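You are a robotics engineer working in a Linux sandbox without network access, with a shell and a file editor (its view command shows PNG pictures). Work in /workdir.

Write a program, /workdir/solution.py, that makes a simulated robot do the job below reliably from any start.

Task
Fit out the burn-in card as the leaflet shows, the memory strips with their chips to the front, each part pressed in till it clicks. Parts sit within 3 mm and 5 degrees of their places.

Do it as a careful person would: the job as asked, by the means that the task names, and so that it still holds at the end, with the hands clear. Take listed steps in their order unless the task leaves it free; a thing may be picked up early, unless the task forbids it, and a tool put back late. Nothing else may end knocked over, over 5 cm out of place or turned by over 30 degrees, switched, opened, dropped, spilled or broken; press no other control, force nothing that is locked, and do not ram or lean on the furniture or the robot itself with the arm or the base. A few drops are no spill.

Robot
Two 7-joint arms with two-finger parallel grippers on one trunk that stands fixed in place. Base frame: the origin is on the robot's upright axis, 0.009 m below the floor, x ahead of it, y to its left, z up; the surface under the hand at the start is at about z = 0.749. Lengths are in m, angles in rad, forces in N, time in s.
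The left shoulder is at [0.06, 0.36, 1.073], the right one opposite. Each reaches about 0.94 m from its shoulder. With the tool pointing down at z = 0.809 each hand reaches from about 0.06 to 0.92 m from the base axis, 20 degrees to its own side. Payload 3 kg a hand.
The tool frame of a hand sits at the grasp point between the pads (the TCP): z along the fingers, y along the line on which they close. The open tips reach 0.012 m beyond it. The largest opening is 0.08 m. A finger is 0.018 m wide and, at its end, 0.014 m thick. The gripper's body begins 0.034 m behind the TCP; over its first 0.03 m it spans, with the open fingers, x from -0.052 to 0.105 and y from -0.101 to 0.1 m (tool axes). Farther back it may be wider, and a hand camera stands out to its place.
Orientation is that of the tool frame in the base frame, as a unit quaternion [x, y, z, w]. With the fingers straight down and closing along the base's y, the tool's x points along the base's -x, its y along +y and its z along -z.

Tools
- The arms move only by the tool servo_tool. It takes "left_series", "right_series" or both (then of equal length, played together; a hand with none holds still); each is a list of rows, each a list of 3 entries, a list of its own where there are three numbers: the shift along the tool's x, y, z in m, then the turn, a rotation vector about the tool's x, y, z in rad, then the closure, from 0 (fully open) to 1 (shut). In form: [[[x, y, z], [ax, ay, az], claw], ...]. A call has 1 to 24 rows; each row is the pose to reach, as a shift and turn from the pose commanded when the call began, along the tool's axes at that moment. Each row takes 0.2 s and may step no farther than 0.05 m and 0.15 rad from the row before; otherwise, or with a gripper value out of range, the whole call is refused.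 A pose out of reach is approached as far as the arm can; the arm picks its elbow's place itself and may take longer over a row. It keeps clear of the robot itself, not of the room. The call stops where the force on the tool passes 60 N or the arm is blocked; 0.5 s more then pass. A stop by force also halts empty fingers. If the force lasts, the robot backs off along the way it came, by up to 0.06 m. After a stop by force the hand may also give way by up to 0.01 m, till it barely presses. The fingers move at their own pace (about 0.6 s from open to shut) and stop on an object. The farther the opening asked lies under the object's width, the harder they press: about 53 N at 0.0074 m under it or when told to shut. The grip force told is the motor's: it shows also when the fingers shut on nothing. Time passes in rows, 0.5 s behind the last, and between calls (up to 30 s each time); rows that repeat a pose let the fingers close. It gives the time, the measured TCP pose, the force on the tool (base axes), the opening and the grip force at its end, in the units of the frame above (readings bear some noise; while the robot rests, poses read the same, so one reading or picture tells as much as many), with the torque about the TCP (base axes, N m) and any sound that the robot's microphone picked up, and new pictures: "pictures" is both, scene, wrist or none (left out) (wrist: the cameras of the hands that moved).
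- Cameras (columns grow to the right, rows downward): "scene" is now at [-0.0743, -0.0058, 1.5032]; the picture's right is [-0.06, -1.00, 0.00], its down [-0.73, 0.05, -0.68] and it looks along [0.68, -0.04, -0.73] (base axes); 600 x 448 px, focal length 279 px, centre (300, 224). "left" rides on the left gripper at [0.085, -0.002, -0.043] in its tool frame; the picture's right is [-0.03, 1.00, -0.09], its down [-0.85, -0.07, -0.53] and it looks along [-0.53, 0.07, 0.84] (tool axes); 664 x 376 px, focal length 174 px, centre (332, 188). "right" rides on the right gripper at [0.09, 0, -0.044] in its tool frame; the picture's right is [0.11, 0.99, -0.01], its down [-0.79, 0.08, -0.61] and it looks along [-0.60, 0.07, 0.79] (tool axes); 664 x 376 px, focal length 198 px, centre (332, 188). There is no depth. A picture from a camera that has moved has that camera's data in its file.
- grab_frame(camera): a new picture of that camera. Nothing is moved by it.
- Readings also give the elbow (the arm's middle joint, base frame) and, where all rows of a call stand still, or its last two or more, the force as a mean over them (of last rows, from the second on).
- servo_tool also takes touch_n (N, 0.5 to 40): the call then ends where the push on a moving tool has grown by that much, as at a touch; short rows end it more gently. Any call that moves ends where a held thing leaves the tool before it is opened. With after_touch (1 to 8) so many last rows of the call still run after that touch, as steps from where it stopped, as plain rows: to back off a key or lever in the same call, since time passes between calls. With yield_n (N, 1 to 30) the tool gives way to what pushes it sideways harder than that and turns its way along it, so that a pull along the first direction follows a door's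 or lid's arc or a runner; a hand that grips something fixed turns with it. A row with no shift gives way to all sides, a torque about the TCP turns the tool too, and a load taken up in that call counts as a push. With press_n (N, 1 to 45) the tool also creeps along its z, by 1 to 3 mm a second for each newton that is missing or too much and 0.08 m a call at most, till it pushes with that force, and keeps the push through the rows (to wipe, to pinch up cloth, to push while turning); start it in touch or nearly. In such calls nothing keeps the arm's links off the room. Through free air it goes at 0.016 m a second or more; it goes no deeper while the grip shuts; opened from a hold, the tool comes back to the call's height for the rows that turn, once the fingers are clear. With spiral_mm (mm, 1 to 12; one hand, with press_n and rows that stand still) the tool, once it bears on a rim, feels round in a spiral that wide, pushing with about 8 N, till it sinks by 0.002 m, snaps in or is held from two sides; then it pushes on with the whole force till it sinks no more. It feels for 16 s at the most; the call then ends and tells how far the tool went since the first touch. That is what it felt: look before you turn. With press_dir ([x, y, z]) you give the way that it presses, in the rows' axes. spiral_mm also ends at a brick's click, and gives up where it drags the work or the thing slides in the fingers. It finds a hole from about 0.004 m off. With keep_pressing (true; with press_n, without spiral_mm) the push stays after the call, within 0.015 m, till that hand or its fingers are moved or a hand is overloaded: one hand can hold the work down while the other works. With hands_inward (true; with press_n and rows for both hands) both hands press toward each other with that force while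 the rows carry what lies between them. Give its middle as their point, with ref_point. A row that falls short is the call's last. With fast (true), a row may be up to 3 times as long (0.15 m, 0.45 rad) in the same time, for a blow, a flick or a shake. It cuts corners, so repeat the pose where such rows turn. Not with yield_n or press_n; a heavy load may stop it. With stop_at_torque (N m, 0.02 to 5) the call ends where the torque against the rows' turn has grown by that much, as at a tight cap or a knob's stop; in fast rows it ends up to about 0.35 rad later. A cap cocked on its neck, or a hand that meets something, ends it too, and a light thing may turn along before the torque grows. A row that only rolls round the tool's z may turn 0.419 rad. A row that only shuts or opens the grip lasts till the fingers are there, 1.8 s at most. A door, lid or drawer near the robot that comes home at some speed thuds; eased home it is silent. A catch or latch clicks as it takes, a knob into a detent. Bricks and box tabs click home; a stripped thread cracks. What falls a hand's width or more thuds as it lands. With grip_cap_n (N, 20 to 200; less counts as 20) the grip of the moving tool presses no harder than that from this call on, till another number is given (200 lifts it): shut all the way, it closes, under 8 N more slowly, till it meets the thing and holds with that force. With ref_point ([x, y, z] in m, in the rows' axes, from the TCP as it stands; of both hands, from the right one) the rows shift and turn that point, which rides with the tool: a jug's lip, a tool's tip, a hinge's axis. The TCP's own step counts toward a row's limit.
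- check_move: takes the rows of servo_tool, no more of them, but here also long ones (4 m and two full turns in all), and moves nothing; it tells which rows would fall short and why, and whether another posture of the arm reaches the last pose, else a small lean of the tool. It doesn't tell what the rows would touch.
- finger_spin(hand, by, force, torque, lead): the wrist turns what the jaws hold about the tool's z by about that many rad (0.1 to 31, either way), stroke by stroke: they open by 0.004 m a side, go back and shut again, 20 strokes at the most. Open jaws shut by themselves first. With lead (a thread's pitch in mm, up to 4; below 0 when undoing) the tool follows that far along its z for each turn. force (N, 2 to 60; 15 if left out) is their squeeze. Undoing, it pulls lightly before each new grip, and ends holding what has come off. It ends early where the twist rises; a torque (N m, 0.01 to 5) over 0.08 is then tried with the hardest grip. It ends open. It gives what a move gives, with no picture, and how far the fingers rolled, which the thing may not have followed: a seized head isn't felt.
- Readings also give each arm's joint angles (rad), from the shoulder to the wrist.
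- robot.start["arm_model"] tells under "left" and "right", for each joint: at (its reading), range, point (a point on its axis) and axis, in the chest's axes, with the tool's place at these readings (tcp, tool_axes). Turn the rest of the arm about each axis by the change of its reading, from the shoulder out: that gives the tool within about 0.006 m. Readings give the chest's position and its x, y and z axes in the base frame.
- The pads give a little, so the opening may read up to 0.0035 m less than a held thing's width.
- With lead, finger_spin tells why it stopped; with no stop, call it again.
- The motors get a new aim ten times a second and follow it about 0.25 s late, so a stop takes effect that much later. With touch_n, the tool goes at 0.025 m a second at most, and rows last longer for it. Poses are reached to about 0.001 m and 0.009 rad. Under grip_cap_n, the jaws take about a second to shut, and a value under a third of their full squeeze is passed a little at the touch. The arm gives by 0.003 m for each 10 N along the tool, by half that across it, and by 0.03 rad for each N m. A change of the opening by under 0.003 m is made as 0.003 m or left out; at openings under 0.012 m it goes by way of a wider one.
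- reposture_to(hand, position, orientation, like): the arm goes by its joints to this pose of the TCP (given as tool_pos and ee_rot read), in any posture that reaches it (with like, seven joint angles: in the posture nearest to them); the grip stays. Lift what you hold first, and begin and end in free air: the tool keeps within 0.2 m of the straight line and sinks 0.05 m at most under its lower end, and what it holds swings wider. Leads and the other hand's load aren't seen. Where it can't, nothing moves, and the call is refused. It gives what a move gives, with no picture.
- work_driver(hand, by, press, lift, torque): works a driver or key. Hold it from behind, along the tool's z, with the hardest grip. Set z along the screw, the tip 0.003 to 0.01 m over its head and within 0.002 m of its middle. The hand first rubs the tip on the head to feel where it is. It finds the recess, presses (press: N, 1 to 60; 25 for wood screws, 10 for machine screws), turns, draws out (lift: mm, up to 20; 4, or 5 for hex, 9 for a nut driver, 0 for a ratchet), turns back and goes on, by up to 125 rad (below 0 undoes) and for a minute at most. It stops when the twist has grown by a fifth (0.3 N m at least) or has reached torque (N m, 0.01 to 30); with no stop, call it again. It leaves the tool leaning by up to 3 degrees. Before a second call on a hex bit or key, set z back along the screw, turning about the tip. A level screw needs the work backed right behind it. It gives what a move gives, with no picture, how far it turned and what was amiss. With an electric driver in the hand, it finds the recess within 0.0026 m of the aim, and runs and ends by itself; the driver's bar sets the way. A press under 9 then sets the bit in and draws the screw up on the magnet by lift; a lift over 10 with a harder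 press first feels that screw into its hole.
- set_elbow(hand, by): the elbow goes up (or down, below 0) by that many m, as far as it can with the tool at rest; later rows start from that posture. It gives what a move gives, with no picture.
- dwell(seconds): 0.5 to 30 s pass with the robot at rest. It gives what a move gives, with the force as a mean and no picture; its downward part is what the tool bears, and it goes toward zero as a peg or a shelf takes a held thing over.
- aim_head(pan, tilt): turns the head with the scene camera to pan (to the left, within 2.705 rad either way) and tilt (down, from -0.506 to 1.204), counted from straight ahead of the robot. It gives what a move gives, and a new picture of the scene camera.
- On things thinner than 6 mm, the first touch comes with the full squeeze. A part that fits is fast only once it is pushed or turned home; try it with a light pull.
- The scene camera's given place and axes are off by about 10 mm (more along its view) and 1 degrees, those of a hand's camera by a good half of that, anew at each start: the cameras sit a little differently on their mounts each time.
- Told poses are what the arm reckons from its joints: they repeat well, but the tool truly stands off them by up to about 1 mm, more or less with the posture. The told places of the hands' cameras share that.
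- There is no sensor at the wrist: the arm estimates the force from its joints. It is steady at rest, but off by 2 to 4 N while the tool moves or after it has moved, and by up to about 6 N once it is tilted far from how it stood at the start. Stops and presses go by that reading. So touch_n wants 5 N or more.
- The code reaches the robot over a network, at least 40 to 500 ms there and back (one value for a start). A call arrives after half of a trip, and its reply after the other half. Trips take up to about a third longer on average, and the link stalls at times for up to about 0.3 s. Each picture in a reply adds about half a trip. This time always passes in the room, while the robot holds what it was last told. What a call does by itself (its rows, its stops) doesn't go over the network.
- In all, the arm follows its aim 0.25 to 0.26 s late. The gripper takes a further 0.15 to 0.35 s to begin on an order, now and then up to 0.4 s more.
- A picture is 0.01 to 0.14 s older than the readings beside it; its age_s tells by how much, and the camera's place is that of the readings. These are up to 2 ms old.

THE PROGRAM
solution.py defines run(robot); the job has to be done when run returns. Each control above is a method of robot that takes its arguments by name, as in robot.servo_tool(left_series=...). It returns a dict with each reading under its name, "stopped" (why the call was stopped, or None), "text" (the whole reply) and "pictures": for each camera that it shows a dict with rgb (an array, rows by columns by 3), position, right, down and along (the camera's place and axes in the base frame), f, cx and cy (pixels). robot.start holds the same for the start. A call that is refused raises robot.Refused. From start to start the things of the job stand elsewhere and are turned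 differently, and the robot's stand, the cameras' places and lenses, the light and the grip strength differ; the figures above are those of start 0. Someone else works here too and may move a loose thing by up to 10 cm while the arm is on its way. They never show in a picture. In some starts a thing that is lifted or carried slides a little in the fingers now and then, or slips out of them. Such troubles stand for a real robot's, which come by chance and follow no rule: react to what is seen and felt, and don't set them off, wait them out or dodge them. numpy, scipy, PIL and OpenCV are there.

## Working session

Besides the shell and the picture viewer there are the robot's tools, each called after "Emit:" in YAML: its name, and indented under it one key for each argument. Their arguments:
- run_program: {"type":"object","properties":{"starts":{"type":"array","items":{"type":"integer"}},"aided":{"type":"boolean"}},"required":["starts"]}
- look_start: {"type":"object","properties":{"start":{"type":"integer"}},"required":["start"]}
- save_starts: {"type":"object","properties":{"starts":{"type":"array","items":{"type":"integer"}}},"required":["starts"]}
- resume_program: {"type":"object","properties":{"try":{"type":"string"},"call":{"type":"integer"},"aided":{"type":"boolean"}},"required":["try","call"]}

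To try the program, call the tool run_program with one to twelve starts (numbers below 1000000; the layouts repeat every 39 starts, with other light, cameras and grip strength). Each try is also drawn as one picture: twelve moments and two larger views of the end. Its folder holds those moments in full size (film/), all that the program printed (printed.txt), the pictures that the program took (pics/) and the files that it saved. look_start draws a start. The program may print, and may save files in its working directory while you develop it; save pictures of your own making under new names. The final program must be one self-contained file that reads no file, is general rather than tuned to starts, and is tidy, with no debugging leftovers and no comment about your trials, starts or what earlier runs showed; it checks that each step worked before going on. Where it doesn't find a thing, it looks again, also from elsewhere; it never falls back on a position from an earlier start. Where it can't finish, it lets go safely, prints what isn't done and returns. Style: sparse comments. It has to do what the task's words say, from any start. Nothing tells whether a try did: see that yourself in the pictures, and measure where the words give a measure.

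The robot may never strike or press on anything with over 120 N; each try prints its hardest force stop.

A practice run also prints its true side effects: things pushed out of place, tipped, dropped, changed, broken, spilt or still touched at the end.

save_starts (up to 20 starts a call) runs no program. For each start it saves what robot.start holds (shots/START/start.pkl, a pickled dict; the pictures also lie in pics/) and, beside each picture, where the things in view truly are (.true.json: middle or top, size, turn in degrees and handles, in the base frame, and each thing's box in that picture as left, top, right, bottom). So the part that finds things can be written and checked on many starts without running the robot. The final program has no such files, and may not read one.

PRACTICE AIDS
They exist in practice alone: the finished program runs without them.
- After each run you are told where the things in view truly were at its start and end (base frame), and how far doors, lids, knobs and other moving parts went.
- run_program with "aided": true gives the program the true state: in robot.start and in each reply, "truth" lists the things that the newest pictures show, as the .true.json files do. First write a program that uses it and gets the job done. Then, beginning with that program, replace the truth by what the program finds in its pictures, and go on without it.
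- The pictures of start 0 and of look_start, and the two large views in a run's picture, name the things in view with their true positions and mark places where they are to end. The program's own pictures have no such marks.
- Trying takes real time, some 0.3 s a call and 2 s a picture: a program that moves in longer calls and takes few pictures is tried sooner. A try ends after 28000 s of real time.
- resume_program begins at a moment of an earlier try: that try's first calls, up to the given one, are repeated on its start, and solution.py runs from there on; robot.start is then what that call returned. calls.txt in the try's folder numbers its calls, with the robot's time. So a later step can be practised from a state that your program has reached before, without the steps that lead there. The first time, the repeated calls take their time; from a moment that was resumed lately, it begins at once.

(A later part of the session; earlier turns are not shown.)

```bash
cd /workdir && sed -n 520,700p src/60_job.py; cat src/50_arm.py
```

```text
        # A strip's slot has a wide, tight funnel: it wants a push, not a search.
        for k, offset in enumerate(SEARCH[:1] if self.kind == 'strip' else SEARCH):
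            if k:
                arm.go(shifted(arm.aim, 4 * Z))
            arm.go(shifted(home, self.bench.card[:3, :3] @ [*offset, max(plunge, rim - 1) + 4]), 4)
            arm.feel((home - arm.aim)[2, 3] * Z, 1)
            log('  touch', offset, difference(arm.pose, home).round(1), arm.read('ft_force') - self.rest_force, off(self, arm.pose @ inv(arm.grip)))  #D
            height = (arm.pose - home)[2, 3]
            entered, rim = self.clicked or height < max(plunge - 1.6, rim - 2.8), max(rim, height)
            if entered or height > plunge + 7:
                break
        if height < plunge + 7:
            self.press(arm, home, np.inf if entered else max(plunge + .3, height - 2.5))
            log('  pressed', self.clicked, difference(arm.pose, home).round(1))  #D
        return self.clicked or entered or arm.feel(25 * Z, 2, 12) > 15

    def press(self, arm, home, rim):
        """Pushes straight down, harder step by step till it clicks, but only gently while it is higher than the rim."""
        for force in (12, 20, 28, 36, 43, 48, 50):
            height = (arm.pose - home)[2, 3]
            if self.clicked or height < -2.5 or (force > 20 and height > rim):
                break
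            missing = force * Z - (arm.read('ft_force') - self.rest_force)
            outward = unit((arm.aim[:3, 3] - arm.shoulder) * [1, 1, 0])
            goal = shifted(arm.aim, -missing * [.12, .12, .5] - .1 * missing[2] * outward)
            stopped = arm.play(arm.line(arm.aim, goal, 1.5) + [goal] * 2)
            log('   push', (arm.pose - arm.aim)[:3, 3].round(1), (arm.read('ft_force') - self.rest_force).round(), round((arm.pose - home)[2, 3], 1))  #D
            if stopped:
                break
        arm.play(arm.line(arm.aim, frame(arm.pose[:3, 3], arm.aim[:3, :3]), 4))

    def press_with_fingertips(self, arm):
        poses = self.seats[0] @ frame((self.shape.corners[:, 2].max() + 12) * Z, np.array([tool(90), tool(-90)]))
        home = poses[arm.strain(poses).argmin()]
        arm.travel(shifted(home, 25 * Z))
        arm.set_jaws(0, grip_cap_n=20)
        self.rest_force = arm.read('ft_force')
        arm.feel(-26 * Z, 1.5)
        log('  fingertips', (arm.pose - home)[2, 3])  #D
        if (arm.pose - home)[2, 3] < PLUNGE[self.kind]:
            self.press(arm, home, PLUNGE[self.kind] - 1)
        arm.go(shifted(home, 25 * Z), 8)

    def seat(self, arm):
        """Brings the held part into its socket, by way of the other hand if need be, and presses it home."""
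        balked = 0
        for _ in range(6):
            _, awkward = hold_costs([arm.grip], np.array(BODY[self.kind]) * self.bench.scale / 2)
            costs = self.seat_costs(shifted(arm.grip, .7 * Z)[None], arm.gap - 2)[arm][:, 0] + awkward
            log('  seat cost', costs)  #D
            way = next((way for way in np.argsort(costs) if costs[way] < 10 and arm.reaches(self.seats[way] @ arm.grip)), None)
            if way is None:
                arm = self.hand_over(arm)
                continue
            if self.hover(arm, way) and self.insert(arm, way):
                arm.let_go()
                return arm
            balked += 1
            if balked == 3:
                self.hints[self.kind].append(self.seats[0][:3, 3])
                break
            self.inspect(arm)
        raise Trouble("it doesn't go into its socket")

    def will_be_barred(self, T):
        """Tells whether the fitted strips would leave hardly a way to the part at T."""
        bench = self.bench
        bench.chart([apply(T, self.shape.corners)], 5, [apply(bench.seats(kind, mouth)[0], bench.shape(kind).corners)
                                                        for kind, mouths in STEPS[:2] for mouth in mouths])
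        ways = self.rough_ways(T)
        bench.chart()
        log('  barred?', len(ways))  #D
        return len(ways) < 60

    def bring_forward(self):
        """Lays in the open any part of the kind that is on the card, or behind it where it couldn't be got at later."""
        bench, hinted = self.bench, len(self.hints[self.kind])
        leads = [lead for k, lead in enumerate(self.leads())
                 if k < hinted or (abs(apply(inv(bench.card), np.array(lead)) - [0, 130, 0]) < [190, 50, 50]).all()]
        self.weigh_seating(0)
        for lead, (T,) in self.sightings(leads):
            if (bench.is_on_card(T) or self.will_be_barred(T)) and self.pick(lead, [T]):
                self.free_hands()

    def fit(self):
        """One go at fetching a part and fitting it."""
        bench, self.clicked, self.rest_force = self.bench, False, None
        if self.card_lost:
            self.find_card_again()
        leads = self.leads()
        self.weigh_seating()
        arm = next(filter(None, itertools.starmap(self.pick, self.sightings(leads))), None)
        if not arm:
            self.places, self.vain_searches = None, self.vain_searches + 1
            raise Trouble("it wasn't found where a hand can take it")
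        arm = self.seat(arm)
        keep('seated', [arm.shoot()], self.kind, self.seats[0])  #D
        if not self.clicked:
            self.press_with_fingertips(arm)
        if not self.clicked:
            self.hints[self.kind].append(self.seats[0][:3, 3])
            raise Trouble("it doesn't click in")
        bench.fitted.append((self.kind, inv(bench.card) @ self.seats[0]))
        bench.chart()
        self.failed, self.vain_searches = [], 0
        log('  fitted', off(self, self.seats[0]))  #D

    def free_hands(self):
        for arm in self.arms:
            if arm.load and arm.is_empty:
                arm.load = self.places = None
        for arm in self.arms:
            if arm.load and arm.other.load:
                arm.let_go()
            elif arm.load:
                self.put_down(arm)

    def stand_clear(self):
        for arm in self.arms:
            arm.park()

    def persist(self, step, attempts):
        for _ in range(attempts):
            log(self.kind, self.mouth, 't', self.reply['time_s'])  #D
            try:
                self.free_hands()
                step()
                return True
            except (Trouble, self.robot.Refused) as trouble:
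                log('TROUBLE', trouble)  #D
                self.trouble = trouble
        return False


CALIBRATION_VIEWS = np.array([(-130, 25, 195), (-130, -15, 215), (-45, -25, 215), (-45, 5, 330), (-45, 20, 150),
                              (40, -22, 215), (40, 22, 150), (130, 35, 300), (130, 35, 160), (130, 5, 195)])
SURVEY = np.array([(230, -320), (40, -320), (60, -190), (240, -190), (420, -160), (400, 110), (230, -30), (230, 130),
                   (60, 130), (-110, 130), (-290, 90), (-280, -110), (-110, -190), (-170, -320)])
SEARCH = [(0, 0), (0, -1.2), (0, 1.2), (1.2, 0), (-1.2, 0), (0, 0)]
HANDOVER, DETOUR, DRAG = 3, 11, 17
ATTEMPTS = 12
ATTEMPTS = 9  #D


def run(robot):
    job = Job(robot)
    sockets = [(kind, mouth) for kind, mouths in STEPS for mouth in mouths]
    if job.persist(job.set_up, 3):
        for job.kind, (job.mouth, *_) in STEPS[1:]:
            job.persist(job.bring_forward, 5)
        for job.kind, job.mouth in sockets:
            if job.kind in SKIP: continue  #D
            if not job.persist(job.fit, ATTEMPTS):
                job.failed, FAILS[:] = [], FAILS + [1]  #D
                if len(FAILS) < 2: continue  #D
                break
    left = [kind for kind, _ in sockets[len(job.bench.fitted):]]
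    left = []  #D
    if left:
        print(f'Stopped, since {job.trouble}. Not fitted: {", ".join(left)}.')
    job.persist(job.stand_clear, 3)


# ---------------------------------------------------------------- the arms

class Arm:
    def __init__(self, job, name, side):
        self.job, self.name, self.side = job, name, side
        self.shoulder = np.array([60, 360 * side, 1073])
        self.camera, self.offset = Camera(), np.zeros(3)
        self.aim, self.jaws = self.pose, 80
        self.load = self.grip = None

    def read(self, what):
        return np.array(self.job.reply[f'{self.name}_{what}'])

    @property
    def other(self):
        return next(arm for arm in self.job.arms if arm is not self)

    @property
    def home(self):
        """Where the hand waits: aside, or low over the mat while it holds something."""
        return frame(self.job.station + 110 * Z if self.load else [490, 500 * self.side, 960], tool(180, 20))

    @property
    def pose(self):
        return frame(self.read('tool_pos') * 1000 + self.offset, Rotation.from_quat(self.read('ee_rot')).as_matrix())

    @property
    def gap(self):
        return float(self.read('opening')) * 1000

    @property
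    def is_empty(self):
        return self.gap < .35

    @property
    def elbow_swing(self):
        return abs(np.degrees(self.read('joint angles')[2]))

    @property
    def carried(self):
        return [apply(inv(self.grip), self.load.corners)] if self.load else []

    def posture(self, T):
        """With the elbow up: the wrist's distance from the shoulder, its bend and twist, and the forearm's roll."""
        z = T[..., :3, 2]
        back = T[..., :3, 3] - 207 * z - self.shoulder
        out = unit(back * [1, 1, 0])
        for _ in range(4):
            wrist = back - 88 * out
            stretch, ahead = norm(wrist, axis=-1, keepdims=True), unit(wrist * [1, 1, 0])
            dip = np.arccos(np.minimum((stretch ** 2 + 47624) / (786 * stretch), 1)) + .21 - np.arcsin(unit(wrist)[..., 2:])
            forearm = ahead * np.cos(dip) - Z * np.sin(dip)
            hinge = unit(np.cross(forearm, z) + .06 * np.cross(Z, ahead))
            out = unit(np.cross(z, hinge))
        twist = wrap(45 - self.side * angle(out, -T[..., :3, 0], z))
        return stretch[..., 0], angle(forearm, z, hinge), twist, angle(np.cross(Z, ahead), hinge, forearm)

    def strain(self, T):
        """0 for an easy pose, over 1 for one that is likely out of reach."""
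        stretch, bend, twist, roll = self.posture(T)
        x, y, _ = np.moveaxis(T[..., :3, 3] - 207 * T[..., :3, 2], -1, 0)
        return np.max([0 * bend, (stretch - 670) / 42, (360 - stretch) / 90, (abs(twist) - 120) / 36, (45 - bend) / 33,
                       (abs(roll) - 100) / 35, (330 - x) / 70, (-self.side * y - 130) / 100], 0)

    def coordinates(self, T):
        """Place, lean and azimuth of a tool pose, the azimuth counted the way that the wrist winds."""
        lean, like, twist = swing(-Z, T[:3, 2]), T, self.posture(T)[2]
        if norm(difference(T, self.aim)[3:]) < 10:
            like, twist = self.aim, np.degrees(self.read('joint angles')[6]) + 45
        rough = heading(like[:3, 3] - 200 * like[:3, 2] - self.shoulder) + 180 + self.side * (twist - 45)
        return np.r_[T[:3, 3], lean, rough + wrap(heading(turn(-lean) @ T[:3, 0]) - rough)]

    def line(self, start, goal, step=40):
        a = self.coordinates(start)
        d = self.coordinates(goal) - a
        count = int(max(norm(d[:3]) / step, (norm(d[3:6]) + abs(d[6])) / 7.5)) + 1
        return [frame(c[:3], turn(c[3:6]) @ tool(c[6])) for c in a + np.outer(np.arange(1, count + 1) / count, d)]

    def route(self, goal):
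        """Up, across at a height that clears everything, and down."""
        fingers, body = hand_points(round(self.gap))
        points = np.vstack([fingers[::5], body] + ([skin(self.carried, 8)] if self.load else []))
        level = min(self.aim[2, 3], goal[2, 3])
        while True:
            start, end = (shifted(T, max(level - T[2, 3], 0) * Z) for T in (self.aim, goal))
            depth = self.job.bench.wide.depth(apply(np.array(self.line(start, end, 15)), points)).max() + 8
            if depth < 0 or level > 1080:
                return self.line(self.aim, start) + self.line(start, end) + [end] + self.line(end, goal, 25) + [goal]
            level += depth + 3

    def rows(self, poses):
        rows, v = [], np.zeros(3)
        for D in inv(self.aim) @ np.array(poses):
            short = turn_of(D[:3, :3])
            v = min(short, short - 360 * unit(short), key=lambda w: norm(w - v))
            rows.append([(D[:3, 3] / 1000).tolist(), np.radians(v).tolist(), float(1 - self.jaws / 80)])
        return {f'{self.name}_series': rows}

    def reaches(self, goal):
        path = self.line(self.aim, goal)
        path = path[::-1][::len(path) // 6 + 1][::-1]
        text = self.job.robot.check_move(**self.rows(path + [goal]))['text']
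        if 'other arm' in text and (self.other.load or self.other.park()):
            return bool(self.other.load) or self.reaches(goal)
        if 'short by' in text: log('check', len(path) + 1, np.round(self.posture(goal)), text[:130])  #D
        if 'short by' in text and ('another posture' in text or '(row 1:' in text) and self.park():
            return self.reaches(goal)
        return 'short by' not in text

    def play(self, poses, **options):
        """Follows the poses; tells whether the move ended early."""
        for k in range(0, len(poses), 24):
            chunk = poses[k:k + 24]
            reply = self.job.note(self.job.robot.servo_tool(**self.rows(chunk), **options))
            early = bool(reply['stopped']) or 'out of reach' in reply['text']
            if early and not ('touch_n' in options and 'as much as' in str(reply['stopped'])): log('!', self.name, chunk[-1][:3, 3].round(), str(reply['stopped'])[:200], [l[:200] for l in reply['text'].split('\n') if 'out of reach' in l])  #D
            self.aim = self.pose if early else chunk[-1]
            if early:
                return True
        return False

    def go(self, goal, step=40):
        if self.play(self.line(self.aim, goal, step) + [goal]) and not self.is_at(goal):
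            raise Trouble('the arm was held up')

    def is_at(self, goal):
        return norm(difference(self.pose, goal)) < 3

    def travel(self, goal, together=False):
        if not together:
            self.other.park()
        for attempt in range(4):
            if attempt == 2:
                self.park()
            self.play(self.route(goal))
            if self.is_at(goal):
                return
            self.aim = self.pose
        raise Trouble('the arm was held up')

    def park(self):
        """Gets out of the way and brings the elbow back up; tells whether that took a move."""
        if self.is_at(self.home):
            return False
        if self.load:
            self.other.park()
        if self.play(self.route(self.home)):
            self.play(self.route(self.home))
        if self.elbow_swing > 30 or not self.is_at(self.home):
            with contextlib.suppress(self.job.robot.Refused):
                log('  reposture', self.name, self.read('joint angles'))  #D
                self.job.note(self.job.robot.reposture_to(
                    hand=self.name, position=((self.home[:3, 3] - self.offset) / 1000).tolist(),
                    orientation=Rotation.from_matrix(self.home[:3, :3]).as_quat().tolist(),
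                    like=[-.3, .1, 0, 2.3, 0, 1.15, -.2]))
                log('   ->', self.read('joint angles'))  #D
                self.aim = self.pose
        return self.is_at(self.home)

    def visit(self, goal):
        """Goes to a viewpoint if that is in reach; tells whether it got about there."""
        if self.reaches(goal):
            self.other.park()
            self.play(self.route(goal))
        return norm(difference(self.pose, goal)) < 5

    def approach(self, goal):
        """Viewpoints on the way in to the other hand."""
        aside = (goal[..., :3, :3] @ EYE) * X
        return [shifted(goal, x * unit(aside) - .5 * aside + [0, 75 * self.side, 5]) for x in (-60, 60)] + [goal @ frame(-45 * Z)]

    def feel(self, way, step, force=7):
        """Shifts the tool till it meets something; gives the way that is left."""
        goal, rest = shifted(self.aim, way), self.read('ft_force')
        for _ in range(4):
            if not self.play(self.line(self.aim, goal, step), touch_n=force):
                return 0.
            left = (goal - self.pose)[:3, 3] @ unit(way)
            if norm(difference(self.pose, shifted(goal, -left * unit(way)))) < 2:
                self.aim = shifted(goal, -left * unit(way))
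            if (rest - self.read('ft_force')) @ unit(way) > force / 2:
                break
        return left

    def set_jaws(self, gap, **options):
        self.jaws = gap
        self.play([self.aim] * 2, **options)

    def close_on(self, shape, T, width, leeway=4):
        """Grips the part at T; a strip is held hard only by its faces."""
        self.set_jaws(0, grip_cap_n=20 if self.job.kind == 'strip' and width > 3 else 200)
        log('  closed', round(width, 1), round(self.gap, 1), self.read('grasp_force'), self.read('ft_force'))  #D
        if self.is_empty or not width - leeway < self.gap < width + 2:
            self.let_go(width + SLACK)
            raise Trouble('the fingers missed it')
        self.load, self.grip = shape, centred(inv(T) @ self.pose)
        if width < 3 and self.gap < .6 * width:  # only the strip's board is between the pads
            self.grip = shifted(self.grip, .7 * Y)

    def wiggle_up(self):
        sway = np.outer(np.resize((.7, .7, -.7, -.7), 16), self.aim[:3, 1])
        self.play([*shifted(self.aim, sway + np.outer(.75 * np.arange(1, 17), Z)), shifted(self.aim, 16 * Z)])

    def let_go(self, gap=None):
        self.load = None
        self.set_jaws(gap or min(self.gap + SLACK - .5, 80))
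        self.go(self.aim @ frame(-40 * Z), 10)

    def shoot(self, base=np.eye(4)):
        picture = self.job.robot.grab_frame(camera=self.name)['pictures'][self.name]
        shot, solids = Shot(picture, self.camera, base @ frame(self.offset)), hand_solids(self.gap)
        return shot.without([apply(base @ self.pose, points) for points in solids[:1] + solids[-4:] + self.carried])

    def shoot_other(self):
        """A shot of what the other hand holds, in that hand's frame."""
        shot, gap = self.shoot(inv(self.other.pose)), self.other.gap
        return shot.without([solid for solid in hand_solids(gap)[-4:] if shot.eye[1] * np.sign(solid[0, 1]) > gap / 2])

    def shoot_pair(self, baseline):
        first = self.shoot()
        self.play(self.aim @ frame(np.outer((.5, 1, 1), Y * baseline)))
        second = self.shoot()
        return [first, second] if norm(second.eye - first.eye) > .7 * baseline else []

    def views(self, place, distance, wanted, baseline=0):
        """Brings the camera to free viewpoints of the place, one for each wanted direction; None is any new one."""
        bench, random = self.job.bench, self.job.random
        choices = itertools.product(np.arange(0, 360, 20) + random.uniform(0, 20), (-15, 0, 15, 30, 45), (-22, 0, 14, 26), (1, 1.3))
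        choices = np.array(list(choices))
        poses = np.array([viewpoint(place, azimuth, tilt, distance * far, down) for azimuth, tilt, down, far in choices])
        eyes = apply(poses, EYE[None])[:, 0]
        sights, strain = unit(eyes - place), np.maximum(self.strain(poses), self.strain(poses @ frame(Y * baseline)))
        costs = strain / 3 + abs(choices[:, 1]) / 250 + abs(choices[:, 2]) / 130 + choices[:, 3] + abs(self.posture(poses)[2]) / 900
        points = np.vstack([each[::3] for each in hand_points(80)])
        points = np.vstack([points, points + Y * baseline])
        k = np.flatnonzero((strain < .9) & (sights[:, 2] > .62) & bench.in_sight(place, eyes) & (poses[:, 2, 3] > bench.table + 55))
        k, done = k[bench.wide.depth(apply(poses[k], points)).max(1) < -8], []
        while len(k) and len(done) < len(wanted):
            if wanted[len(done)] is None:
                gain = np.min([np.minimum(norm(sights[k] - sight, axis=1) - .4 * n, .6) for n, sight in enumerate(done)], 0)
            else:
                gain = -np.maximum(norm(sights[k] - unit(wanted[len(done)]), axis=1), .15)
            best = k[np.argmax(2 * gain - costs[k])]
            k = k[k != best]
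            if self.visit(poses[best]):
                if self.jaws < 80 and not self.load:
                    self.set_jaws(80)
                done.append(sights[best])
                yield

    def look(self, place, distance, count):
        if self.elbow_swing > 60:
            self.park()
        baseline = distance / 5.8
        wanted = [Z, None, None][:count]
        return [shot for _ in self.views(place, distance, wanted, baseline) for shot in self.shoot_pair(baseline)]


EYE = np.array([87., 0, -43])


def viewpoint(target, azimuth, tilt, distance, down=0):
    """The tool pose from which the hand's camera has the target that many degrees below its middle."""
    R, slant = tool(azimuth, tilt), np.radians(34 + down)
    return frame(target - R @ (EYE + distance * np.array([-np.sin(slant), 0, np.cos(slant)])), R)


def centred(grip, axis=None):
    """The grip as it is once the fingers have squared and centred the part, along the axis if one is given."""
    axis = np.sign(grip[:3, 1]) * (abs(grip[:3, 1]) > .97 if axis is None else axis)
    return nudged(grip, np.r_[-axis * (grip[:3, 3] @ axis), swing(grip[:3, 1], axis)])
```

```bash
cd /workdir && cat src/40_parts.py src/20_models.py
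```

```text
# ---------------------------------------------------------------- finding the parts

TONES = (36, 36, 24)
FLAT, ANYHOW = (3, 3, .3, .01, .01, 2), (2, 2, 2, 8, 8, 8)
BOTH_WAYS = frame(R=turn([0 * Z, 180 * Z]))
FACES_UP = turn([[0, 0, 0], [90, 0, 0], [0, 90, 0], [180, 0, 0], [-90, 0, 0], [0, -90, 0]])


def tone_of(rgb):
    r, g, b = np.moveaxis(np.log(rgb + 14 + .25 * rgb.max(-1, keepdims=True)), -1, 0)
    bins = (r - g + 1) / .07, (g - b + 1) / .07, (np.log(rgb.mean(-1) + 14) - 2.6) / .14
    return np.ravel_multi_index([k.astype(int) for k in bins], TONES, mode='clip')


def tone_shares(tones):
    counts = np.bincount(tones.ravel(), minlength=np.prod(TONES)).reshape(TONES) / max(tones.size, 1)
    return ndimage.gaussian_filter(counts, .7).ravel().astype(np.float32)


@lru_cache
def tones_of(material):
    """How often a material shows each tone under varied dye, shade and glare."""
    random, count, colour = np.random.default_rng(0), 200000, np.array(COLOURS[material])
    dyed = np.maximum(random.normal(colour, .035 * colour + .1 * np.ptp(colour), (count, 3)), 0)
    shade = np.exp(random.uniform(*((-1.7, .6) if material in METALS else (-2.5 if material in COMMON else -1.2, .2)), (count, 1)))
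    glare = random.exponential(40 if colour.max() > 150 else 15, (count, 1))
    return tone_shares(tone_of(np.minimum(np.hypot(dyed * shade, glare), 300)))


def colour_odds(shot, materials, known, surroundings, window=np.s_[:, :]):
    """Log odds that each pixel shows each material, and neither the surroundings nor one of the known solids."""
    tones = tone_of(np.maximum((shot.smooth()[window] / 16) ** 2 - 8, 0))
    covers = {material: np.zeros_like(shot.open) for material in ['board', *(material for material, _ in known)]}
    for material, points in known:
        shot.paint(covers['board'], points, 0)
        shot.paint(covers[material], points, 1)
    unknown = cv2.erode(sum(covers.values()), None)[window] == 0
    usual = tone_shares(tones[surroundings[window] > 0])[tones] * np.where(unknown, 1, .1) + 2e-5
    for material in covers.keys() - METALS:
        usual += cv2.dilate(covers[material], None)[window] * tones_of(material)[tones]
    odds = []
    for material in materials:
        own = tones_of(material)[tones]
        least = .7 if material in METALS else np.clip(own / 1e-3, .1, 1) if material in COMMON else .1
        odds.append(np.log(np.clip(own / usual, least, 10)))
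    return np.array(odds) * shot.open[window]


def edge_field(image):
    """The strength (up to 1) and doubled direction of the edge at each pixel."""
    dx, dy = np.atleast_3d(cv2.Sobel(image, -1, 1, 0), cv2.Sobel(image, -1, 0, 1))
    xx, xy, yy = (dx * dx).sum(2), (dx * dy).sum(2), (dy * dy).sum(2)
    return np.dstack([yy - xx, -2 * xy]) / (xx + yy + 3000)[..., None]


def doubled(directions):
    du, dv = np.moveaxis(unit(directions), -1, 0)
    return np.stack([du * du - dv * dv, 2 * du * dv], -1)


@lru_cache(8)
def new_edges(shot, scene):
    """The shot's edge field without the edges of the known scene."""
    field = edge_field(shot.smooth()) * shot.open[..., None]
    if scene:
        k, expected = scene.visible_edges(shot.eye), np.zeros_like(field)
        marks = shot.project(scene.edge[k] + scene.along[k] * np.linspace(-.5, .5, 9)[:, None, None] * scene.spacing)
        u, v = np.moveaxis(np.clip(marks + .5, 0, np.subtract(shot.open.shape[::-1], 1)).astype(int), -1, 0)
        expected[v, u] = doubled(marks[-1] - marks[0])
        field[(unit(field) * unit(cv2.blur(expected, (3, 3)))).sum(2) > .85] *= .2
    return field


class Evidence:
    """Rates poses of a shape near a place by the colours and edges that the known scene doesn't account for."""

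    def __init__(self, shots, shape, place, scene=None):
        self.shape, self.views = shape, []
        radius = norm(shape.corners, axis=1).max() + 45
        for shot in shots:
            if not shot.sees(place + 25 * CORNERS).any():
                continue
            outline = shot.project(place + CORNERS * [radius, radius, 25])
            low, high = np.clip([outline.min(0), outline.max(0)], 0, shot.open.shape[::-1]).astype(int)
            window = np.s_[low[1]:high[1], low[0]:high[0]]
            surroundings = shot.open.copy()
            shot.paint(surroundings, place + rod(0, 0, -5, 15, radius - 42), 0)
            odds = colour_odds(shot, shape.materials, scene.solids if scene else (), surroundings, window)
            matrix = shot.matrix - np.outer([*low, 0], shot.matrix[2])
            self.views.append((shot.eye, matrix, odds, new_edges(shot, scene)[window]))

    @lru_cache(4)
    def blurred(self, blur):
        return [(cv2.GaussianBlur(np.vstack(odds), (0, 0), blur), cv2.GaussianBlur(field, (0, 0), blur))
                for _, _, odds, field in self.views]

    def rate(self, poses, blur):
        """Sums the colour odds over the faces and the agreement along the edges, as a mean over the views."""
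        faces, materials, areas, edges, along, lengths = self.shape.aspects
        points = np.c_[np.vstack([faces, edges, along]), np.arange(len(faces) + 2 * len(edges)) < len(faces) + len(edges)]
        colours = outlines = np.zeros(len(poses))
        for (eye, matrix, odds, _), (stack, field) in zip(self.views, self.blurred(blur)):
            sight = (np.einsum('ni,nij->nj', eye - poses[:, :3, 3], poses[:, :3, :3]) @ SIGHTS.T).argmax(1)
            q = np.swapaxes(matrix @ poses, 0, 1).astype(np.float32) @ points.T.astype(np.float32)
            f, e, a = np.split(q, [len(faces), len(faces) + len(edges)], 2)
            rows = np.clip(f[1] / f[2], 0, odds.shape[1] - 1) + (materials * odds.shape[1]).astype(np.float32)
            colours = colours + (cv2.remap(stack, f[0] / f[2], rows, cv2.INTER_LINEAR) * areas[sight]).sum(1)
            uv = e[:2] / e[2]
            du, dv = a[:2] - uv * a[2]
            c, s = cv2.split(cv2.remap(field, *uv, cv2.INTER_LINEAR))
            found = (c * (du * du - dv * dv) + 2 * s * du * dv) / (du * du + dv * dv + 1)
            outlines = outlines + ((found - .15) * lengths[sight]).sum(1)
        return (colours + 8 * outlines) / max(len(self.views), 1)


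def search_poses(evidence, seeds, spread, table=0, axes=np.eye(3), free=1):
    """Climbs from the seeds along the free axes, dropping the worse ones; gives the best distinct poses."""
    random, size = np.random.default_rng(0), np.ptp(evidence.shape.corners, axis=0)
    steps = np.r_[1, 1, 1, [160 / norm(size)] * 3] * free * np.kron(np.eye(2), axes)
    corners = evidence.shape.corners[ConvexHull(evidence.shape.corners).vertices]
    scores = np.concatenate([evidence.rate(seeds[k:k + 1000], 2) for k in range(0, len(seeds), 1000)])
    seeds = seeds[np.argsort(-scores)[:200]]
    for keep, children, strides, blur in ((60, 6, (spread, spread / 2, 2, 2), 2), (24, 14, (2, 2, 1.5, 1.5), 1.4),
                                          (5, 24, (1.2, 1, .8, .6, .4, .3), .7)):
        for stride in strides:
            moves = random.normal(0, stride, (len(seeds) * children, 7))
            moves[::children] = 0
            tries = nudged(np.repeat(seeds, children, 0), moves[:, :6] @ steps.T)
            tries = tries @ frame(R=turn(moves[:, 6:] * X * np.min(free) * 80 / norm(size[1:])))
            sunk = np.maximum(table - 1.5 - (tries[:, 2, :3] @ corners.T).min(1) - tries[:, 2, 3], 0)
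            scores = (evidence.rate(tries, blur) - 40 * sunk).reshape(len(seeds), children)
            seeds = tries[np.arange(len(seeds)) * children + scores.argmax(1)]
        ranked, kept = seeds[np.argsort(-scores.max(1))], []
        while len(ranked) and len(kept) < keep:
            kept.append(ranked[0])
            alike = (ranked[:, :3, 2] @ ranked[0, :3, 2] > .96) & (abs(ranked[:, :3, 0] @ ranked[0, :3, 0]) > .96)
            ranked = ranked[~alike | (norm(ranked[:, :3, 3] - ranked[0, :3, 3], axis=1) > 2.5)]
        seeds = np.array(kept)
    return seeds


def levelled(shape, T):
    """The pose turned so that the shape lies on the nearest side on which it can rest."""
    normals = shape.resting_sides @ T[:3, :3].T
    return nudged(T, np.r_[0, 0, 0, swing(normals[normals[:, 2].argmin()], -Z)])


def best_fit(shots, evidence, poses, spread, axes=np.eye(3)):
    """Fits the poses to the edges, then shakes the best one out of any false hold."""
    fits = [fit_edges(shots, evidence.shape, T, spread, axes) for T in poses]
    ratings = evidence.rate(np.array([T for T, _ in fits]), .7)
    best = fits[np.argmax(ratings / (abs(ratings).max() + 1) + [share for _, share in fits])]
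    for shake in np.random.default_rng(0).normal(0, .6, (10, 6)) * np.minimum(spread, 3) @ np.kron(np.eye(2), axes).T:
        if .3 < best[1] < .72:
            fit = fit_edges(shots, evidence.shape, nudged(best[0], shake), spread, axes)
            best = max(best, fit, key=lambda each: each[1])
    return best


def resting_poses(shape, place, faces, offsets, pitch):
    rests = frame(np.outer(-(faces[:, 2] @ shape.corners.T).min(1), Z), faces)
    yaws = frame(place, turn(np.outer(range(0, 360, pitch), Z)))
    return (yaws[:, None, None] @ frame(list(itertools.product(*offsets)))[:, None] @ rests).reshape(-1, 4, 4)


def long_edges(shots, place, table, scene):
    """Yields the two ends of straight edges near the place that aren't the scene's, the clearest first."""
    fields = [cv2.blur(new_edges(shot, scene) * cv2.dilate(greenness(shot), None)[..., None], (3, 3)) for shot in shots]
    heights, lines = table + np.array(list(itertools.product(np.arange(0, 76, 1.5), repeat=2))), []
    for shot in shots[::2]:
        r, g, b = cv2.split(shot.smooth())
        for channel in (g, 128 + 1.5 * (g - b)):
            segments = cv2.createLineSegmentDetector().detect(np.clip(channel, 0, 255).astype(np.uint8))[0].reshape(-1, 2, 2)
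            for segment in segments[norm(segments[:, 0] - segments[:, 1], axis=1) > 30]:
                rays = np.c_[segment, [1, 1]] @ inv(shot.matrix[:, :3]).T
                ends = shot.eye + ((heights - shot.eye[2]) / np.minimum(rays[:, 2], -.01))[..., None] * rays
                spans = ends[:, 1] - ends[:, 0]
                ends = ends[(abs(unit(spans)[:, 2]) < .6) & (norm(spans, axis=1) < 145) & (norm(ends.mean(1) - place, axis=1) < 110)]
                if len(ends):
                    tracks = [other.project(np.linspace([1, 0], [0, 1], 16) @ ends) for other in shots]
                    scores = sum(sample(field, uv).mean(1) * doubled(uv[:, -1] - uv[:, 0]) for field, uv in zip(fields, tracks)).sum(1)
                    best = ends[scores.argmax()]
                    lines.append((scores.max() * norm(best[1] - best[0]) ** .5, best))
    ranked = np.array([ends for _, ends in sorted(lines, key=lambda line: -line[0])])
    while len(ranked):
        a, b = ranked[0]
        yield a, b
        ranked = ranked[norm(np.cross(ranked - a, unit(b - a)), axis=2).max(1) > 2.5]


def poses_along(shape, a, b):
    """Poses of a strip in which one of its long edges runs through a and b."""
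    half = shape.corners.max(0)
    spare = max(half[0] - norm(b - a) / 2, 0)
    slides = np.linspace(-X, X, int(spare / 8) + 1) * spare
    hinges = frame((a + b) / 2, turn(swing(X, b - a))) @ frame(slides[:, None], turn(np.outer(range(0, 360, 12), X)))
    return (hinges[:, :, None] @ frame(half[2] * Z, turn([0 * X, 180 * X, 180 * Y, 180 * Z]))).reshape(-1, 4, 4)


def stray_strips(shots, evidence, place, table, scene):
    """The likeliest poses of a strip that lies or leans anyhow near the place."""
    def is_clear(T):
        points = apply(T, shape.aspects[0][::2])
        return ((scene.depth(points) > leeway).any(1) | (points[:, 2] < table - 2)).mean() < .25

    shape, poses = evidence.shape, [frame(place)]
    leeway = [-3 if material == 'green' else 1 for material, _ in scene.solids]
    for ends in itertools.islice(long_edges(shots, place, table, scene), 30):
        seeds = poses_along(shape, *ends)
        poses += itertools.islice(filter(is_clear, seeds[np.argsort(-evidence.rate(seeds, 1.4))[:40]]), 3)
    poses = np.array(poses)[np.argsort(-evidence.rate(np.array(poses), 1.4))[:45]]
    fits = [fit_edges(shots[::2], shape, T, ANYHOW, reaches=(3, 2, 1.2)) for T in poses]
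    fits.sort(key=lambda fit: fit[1] + evidence.rate(fit[0][None], .7)[0] / 8000 + is_clear(fit[0]))
    return [T for T, _ in fits[-2:]]


def locate(shots, shape, place, table, scene):
    """The likeliest pose of a part lying near the place, and the share of its edges that agree."""
    evidence = Evidence(shots[::2], shape, place, scene)
    if np.ptp(shape.corners) > 100:
        poses = stray_strips(shots, evidence, place, table, scene)
    else:
        poses = search_poses(evidence, resting_poses(shape, place, FACES_UP, ((-6, 0, 6), (-6, 0, 6), (-4, 2, 10)), 15), 4, table)
    T, share = best_fit(shots, evidence, poses, ANYHOW)
    rest, rest_share = best_fit(shots, evidence, [levelled(shape, T)], [2, 2, 2, .01, .01, 8])
    return (rest, rest_share) if rest_share > share - .05 and norm(difference(rest, T)[3:]) < 15 else (T, share)


def locate_holder(shots, shape, place, table):
    seeds = resting_poses(shape, [*place[:2], table], FACES_UP[:1], (range(-30, 31, 10), range(-30, 31, 10), [0]), 6)
    evidence = Evidence(shots[::2], shape, place)
    T = search_poses(evidence, seeds, 4, free=[1, 1, 0, 0, 0, 1])[0]
    return max((fit_edges(shots, shape, T @ way, FLAT) for way in BOTH_WAYS), key=lambda fit: fit[1])


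def stripes(grey):
    fine = 12 * (cv2.GaussianBlur(grey, (0, 0), .5) - cv2.GaussianBlur(grey, (0, 0), .9))
    order = norm(cv2.GaussianBlur(edge_field(fine[..., None]), (0, 0), 1.5), axis=2)
    return 5 * cv2.morphologyEx(order, cv2.MORPH_OPEN, np.ones((12, 12))) ** 2


def likely_places(shots, kind, middle, reach, known):
    """Places within reach where the kind's colour, or the heat sink's fins, stand out; the best first."""
    material, cell = MODELS[kind][0][0], 2.5
    size = {'holder': 55, 'strip': 40, 'fuse': 4}.get(kind, 7) / cell
    levels, half = (5, 14, 22, 30), int(reach / cell)
    sums = np.zeros((len(levels), 2 * half + 1, 2 * half + 1, 2), np.float32)
    for shot in shots:
        v, u = np.indices(shot.open.shape)
        steepness = np.maximum(-np.dstack([u, v, shot.open]) @ inv(shot.matrix[:, :3])[2], 0)
        weight = np.minimum(220 * steepness / (shot.eye[2] - middle[2]), 1.2) ** 4 * shot.open
        look = shot.smooth()[..., 1] if kind == 'sink' else np.maximum(colour_odds(shot, [material], known, shot.open)[0], -.5)
        image = np.dstack([look, weight]).astype(np.float32)
        for total, level in zip(sums, levels):
            value, weight = cv2.split(shot.flatten(image, frame(middle + level * Z), cell / 2, [2 * half] * 2))
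            total += cv2.pyrDown(np.dstack([(stripes(value) if kind == 'sink' else value) * weight, weight]))
    means = sums[..., 0] / (sums[..., 1] + .3)
    scores = np.max([cv2.GaussianBlur(mean, (0, 0), size) - cv2.GaussianBlur(mean, (0, 0), 2.5 * size) for mean in means], 0)
    v, u = np.nonzero((scores == ndimage.maximum_filter(scores, 17)) & (scores > .03) & (means.max(0) > -.3))
    offsets = np.c_[u - half, v - half, 0 * u + 5] * cell
    return middle + offsets[np.argsort(-scores[v, u] / (1 + (norm(offsets, axis=1) / (.7 * reach)) ** 4))]


def greenness(shot):
    r, g, b = cv2.split(shot.smooth())
    return np.clip((g - np.maximum(r, b)) / 8, 0, 1)


def standing_strips(shots, place, table, scale):
    """The poses of the upright strips near the place, found by their bright top edges."""
    greens, lines, strips = [greenness(shot) for shot in shots], [], []
    ridges = [green * np.minimum(.3 + cv2.morphologyEx(green * shot.smooth()[..., 1], cv2.MORPH_TOPHAT, np.ones((5, 5))) / 25, 1)
              for shot, green in zip(shots, greens)]
    for level in range(29, 54, 2):
        middle = np.r_[place[:2], table + level]
        total, count = cv2.split(sum(shot.flatten(np.dstack([ridge * shot.open, shot.open]), frame(middle), 1, (140, 140))
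                                     for shot, ridge in zip(shots, ridges)))
        mean = total / np.maximum(count, .6 * len(shots))
        for yaw in np.arange(0, 180, .75):
            rows = cv2.warpAffine(mean, cv2.getRotationMatrix2D((140, 140), yaw, 1), mean.shape)
            rows = cv2.blur(rows, (2 * int(67 * scale) + 1, 1), borderType=cv2.BORDER_CONSTANT)
            lines += [(rows[v].max(), frame(middle, turn(Z * yaw)) @ frame([rows[v].argmax() - 140, v - 140, -14 * scale]))
                      for v in np.flatnonzero(rows.max(1) > .65)]
    chips = np.array([(x, 0, z) for x in CHIPS for z in (2, 5)]) * scale
    for _, T in sorted(lines, key=lambda line: -line[0]):
        if all(abs((T - other)[:3, 3] @ other[:3, 1]) > 12 for other in strips):
            sides = [(unit(shot.eye - T[:3, 3]) @ T[:3, 1], sample(green, shot.project(apply(T, chips))[None]).mean())
                     for shot, green in zip(shots, greens)]
            vote = sum(side ** 3 * (green - .4) for side, green in sides)
            strips.append(T @ frame(R=turn(Z * 180 * (vote < 0))))
    return strips


def refine_strips(shots, shape, strips, racked):
    """Fits the upright strips, either way round, to shots of their two sides; racked is their height in the rack."""
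    fits = []
    for T in strips:
        nearer = [[apply(other, shape.corners) for other in strips
                   if (other - T)[:3, 3] @ T[:3, 1] * ((shot.eye - T[:3, 3]) @ T[:3, 1]) > 0] for shot in shots]
        views = [shot.without(solids + [apply(T, box(0, 0, -18, -8, 140, 3))]) for shot, solids in zip(shots, nearer)]
        rises, spread = ([racked - T[2, 3]], [2, 2, .05, .5, .05, 1]) if abs(racked - T[2, 3]) < 5.5 else ([-2, 0, 2], [2] * 6)
        starts = T @ frame(list(itertools.product([0], (-1, 0, 1), rises)))[:, None] @ BOTH_WAYS
        T, share = best_fit(views, Evidence(views, shape, T[:3, 3]), starts.reshape(-1, 4, 4), spread, T[:3, :3])
        fits.append((nudged(T @ frame(4 * Z), np.r_[0, 0, 0, swing(T[:3, 2], Z)]) @ frame(-4 * Z), share))
    return fits


def locate_rack(shots, shape, strips, table, scale):
    """The pose of the rack, taking it that one of the strips stands in it, and the share of its edges that agree."""
    views = [shot.without([apply(T, box(0, 0, -15, 15, 133, 1)) for T in strips]) for shot in shots]
    starts = [frame([*T[:2, 3], table], turn(Z * heading(T[:3, 0]))) @ frame((y * scale + .7) * Y) for T in strips for y in RACK_SLOTS]
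    return max((fit_edges(views, shape, T, FLAT, reaches=(3, 2, 1.2)) for T in starts), key=lambda fit: fit[1])


def change(before, after):
    """The share of the view in which the mat got covered between two shots from one place."""
    differs = (abs(np.log(before.smooth() / after.smooth())).max(2) > .1) * before.bare * after.open
    return cv2.morphologyEx(differs, cv2.MORPH_OPEN, np.ones((11, 11))).mean()


def locate_held(shots, shape, poses, mismatch, play):
    """A part's pose in the tool frame, from the other hand's shots, which share a shift of about the mismatch.

    It may have slid from one of the poses, and turned between the pads by up to the play."""
    def residuals(x):
        for shot in shots:
            shot.correct(shot.camera.error + np.r_[x[6:], 0, 0, 0])
        return misses(shots, matches, nudged(T, x))

    slides = itertools.product(range(-6, 7, 3), [0], range(-6, 13, 3), [0], range(-play, play + 1, 8), [0])
    slides, spread = nudged(np.eye(4), np.array(list(slides))), [2, 1, 2, 1, .3 + play / 10, 1]
    evidence = Evidence(shots, shape, poses[0][:3, 3])
    found = search_poses(evidence, np.vstack([slides @ T for T in poses]), 1.5, free=[1, .2, 1, 0, play / 48, 0])
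    T, _ = best_fit(shots, evidence, [*poses, *found], spread)
    x = np.zeros(9)
    for reach in (4, 3, 2, 1.5, 1.2):
        matches = [match_edges(shot, shape, nudged(T, x), reach) for shot in shots]
        x, _ = solve(residuals, x, 0, spread + [mismatch] * 3, reach / 4)
        errors = residuals(x)
    return nudged(T, x), agreement(errors * .7, matches)


# ---------------------------------------------------------------- the things, at their nominal size

COLOURS = {'mat': (110, 138, 165), 'base': (130, 130, 135), 'board': (36, 100, 56), 'slot': (40, 40, 40), 'hole': (85, 85, 85),
           'white': (200, 200, 200), 'jack': (175, 60, 50), 'orange': (220, 120, 48), 'brown': (175, 100, 52),
           'yellow': (225, 190, 48), 'red': (208, 52, 56), 'brass': (210, 170, 65), 'navy': (30, 55, 120),
           'dark': (52, 52, 54), 'green': (36, 100, 56), 'steel': (150, 150, 150), 'alloy': (135, 150, 165),
           'grey': (145, 148, 158)}
METALS = {'steel', 'alloy', 'brass'}
COMMON = {'green', 'dark', 'white', 'board', 'slot'}
FAINT = {'base', 'board', 'hole'}
BY_HUE = {'slot', 'brown', 'orange', 'yellow', 'red', 'brass', 'green'}
CHIPS, RACK_SLOTS = np.arange(-3.5, 4) * 15.12, np.arange(-1.5, 2) * 24

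# A part's z points away from its socket; its origin is the middle of its body.
MODELS = {
    'strip': [('green', box(0, .7, -15, 15, 132.8, 1.2)), ('white', box(31, 1.3, -2.3, 10.2, 40.5, .2))]
             + [('dark', box(x, -.55, -4.1, 10, 10.4, 1.3)) for x in CHIPS],
    'relay': [('orange', box(0, 0, -11.4, 11.4, 22.8, 16.2, 1.3)), ('dark', box(0, 0, -17.4, -11, 18, 12))],
    'fuse': [('yellow', box(0, 0, -6.1, 3.3, 17.6, 4, .4)), ('yellow', box(0, 0, 3.3, 6.1, 18.6, 4.9, .4))]
            + [('steel', box(x, 0, -12.8, -5.5, 5.3, .8)) for x in (-4.6, 4.6)],
    'flash': [('brown', box(0, 0, -6.9, 6.8, 31, 26.9, 1.4)), ('navy', box(0, 0, -8.8, -6.9, 34, 27.8)),
              ('dark', box(0, 0, -15, -8.8, 26, 18)), ('dark', box(0, 0, 6, 7.05, 19.1, 14.1))]
             + [('steel', box(x, 0, 6, 7.4, 3.7, 18)) for x in (-11.25, 11.25)],
    'sink': [('alloy', box(0, 0, -11, -7, 28, 28))] + [('alloy', box(0, 4.35 * k, -7, 11, 28, 2)) for k in range(-3, 4)],
    'link': [('red', box(0, 0, -8.9, 8.9, 28.9, 9, 2.1))] + [('brass', rod(x, 0, -18.4, -8.4, 1.75)) for x in (-9.5, 9.5)],
    'holder': [('grey', box(0, 0, 0, 5, 198.3, 105.1)), ('grey', box(-79.4, 26.6, 5, 10, 19.4, 25.4))]
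              + [('grey', box(x, 26.6, 5, 10, 25.3, 33.4)) for x in (20.6, 75.4)]
              + [('grey', box(x, -31, 5, 15, 10, 29.7)) for x in (-75, -25)]
              + [('grey', box(x, -31, 5, 12, 7.4, 21.5)) for x in (30, 75)],
    'rack': [('dark', box(0, 0, 0, 4.8, 154.4, 99.5))] + [('dark', box(0, y, 4.8, 15.4, 144, 10.2)) for y in RACK_SLOTS],
}

# The leaflet's steps: part, and the middle of each socket's mouth in the card's frame (z from its board).
STEPS = [('strip', [(-22, y, 8.1) for y in (70, 45, 20, -5)]),
         ('relay', [(83, 60, 7.3)]),
         ('fuse', [(83, 22, 7.8), (83, -5, 7.8)]),
         ('flash', [(-76, -52, 7.3), (-26, -52, 7.3)]),
         ('sink', [(24, -52, 5.9)]),
         ('link', [(77, -36, 9.5), (77, -64, 9.5)])]
# Heights over the mat of the card's board and of the middle of a strip in its rack.
BOARD, RACKED = 13.8, 20.8
# How far each part goes into its socket, and the size of the body by which it is held.
PLUNGE = {'strip': 6.8, 'relay': 6, 'fuse': 6.5, 'flash': 6.2, 'sink': 3.9, 'link': 9.5}
BODY = {'strip': (132.8, 2.4, 30), 'relay': (22.8, 16.2, 22.8), 'fuse': (18.2, 4.4, 12.1),
        'flash': (31, 26.9, 13.7), 'sink': (28, 28, 22), 'link': (28.9, 9, 17.8)}


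def card_solids():
    solids = [('base', box(0, 0, -BOARD, -1.6, 208, 169)), ('board', box(0, 0, -1.6, 0, 206, 166))]
    sockets = {'strip': ('slot', 139.8, 8.3, None), 'relay': ('white', 25, 19, (19, 13)),
               'fuse': ('white', 21.4, 8.2, None), 'flash': ('white', 33, 25, (27, 19)), 'sink': ('slot', 34.6, 34.6, None)}
    latch = box(0, 0, 0, 21.8, 4.3, 7.3)
    for kind, mouths in STEPS:
        for x, y, z in mouths:
            if kind == 'link':
                solids += [('jack', rod(x + side * 9.5, y, 0, z, 6.1)) for side in (-1, 1)]
                continue
            material, width, depth, hole = sockets[kind]
            solids.append((material, box(x, y, 0, z, width, depth)))
            if hole:
                solids.append(('hole', box(x, y, z, z + .01, *hole)))
            if kind == 'strip':
                solids += [('white', apply(frame([x + side * 70, y, -1.6], turn(Y * side * 10.6)), latch))
                           for side in (-1, 1)]
    return solids


def hand_solids(gap):
    """The hand in its tool frame; the last four solids are the fingers."""
    solids = [np.vstack([box(0, 0, -35, -34, 36, 196), box(0, 0, -100, -50, 62, 204)]),
              box(-38, 0, -100, -45.5, 28, 34), rod(0, 0, -220, -100, 56),
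              apply(frame([87, 0, -43], turn(-Y * 34)), box(0, 0, -28, 0, 27, 32)),
              np.vstack([box(30, 0, -95, -78, 1, 24), box(85, 0, -72, -58, 1, 24)])]
    for side in (-1, 1):
        root = box(0, side * (gap / 2 + 8.5), -10, -9, 18, 12)
        solids += [box(0, side * (gap / 2 + 7), -9.5, 12, 18, 14),
                   np.vstack([root, box(0, side * (gap / 2 + 20), -36, -30, 21, 14)])]
    return solids
```

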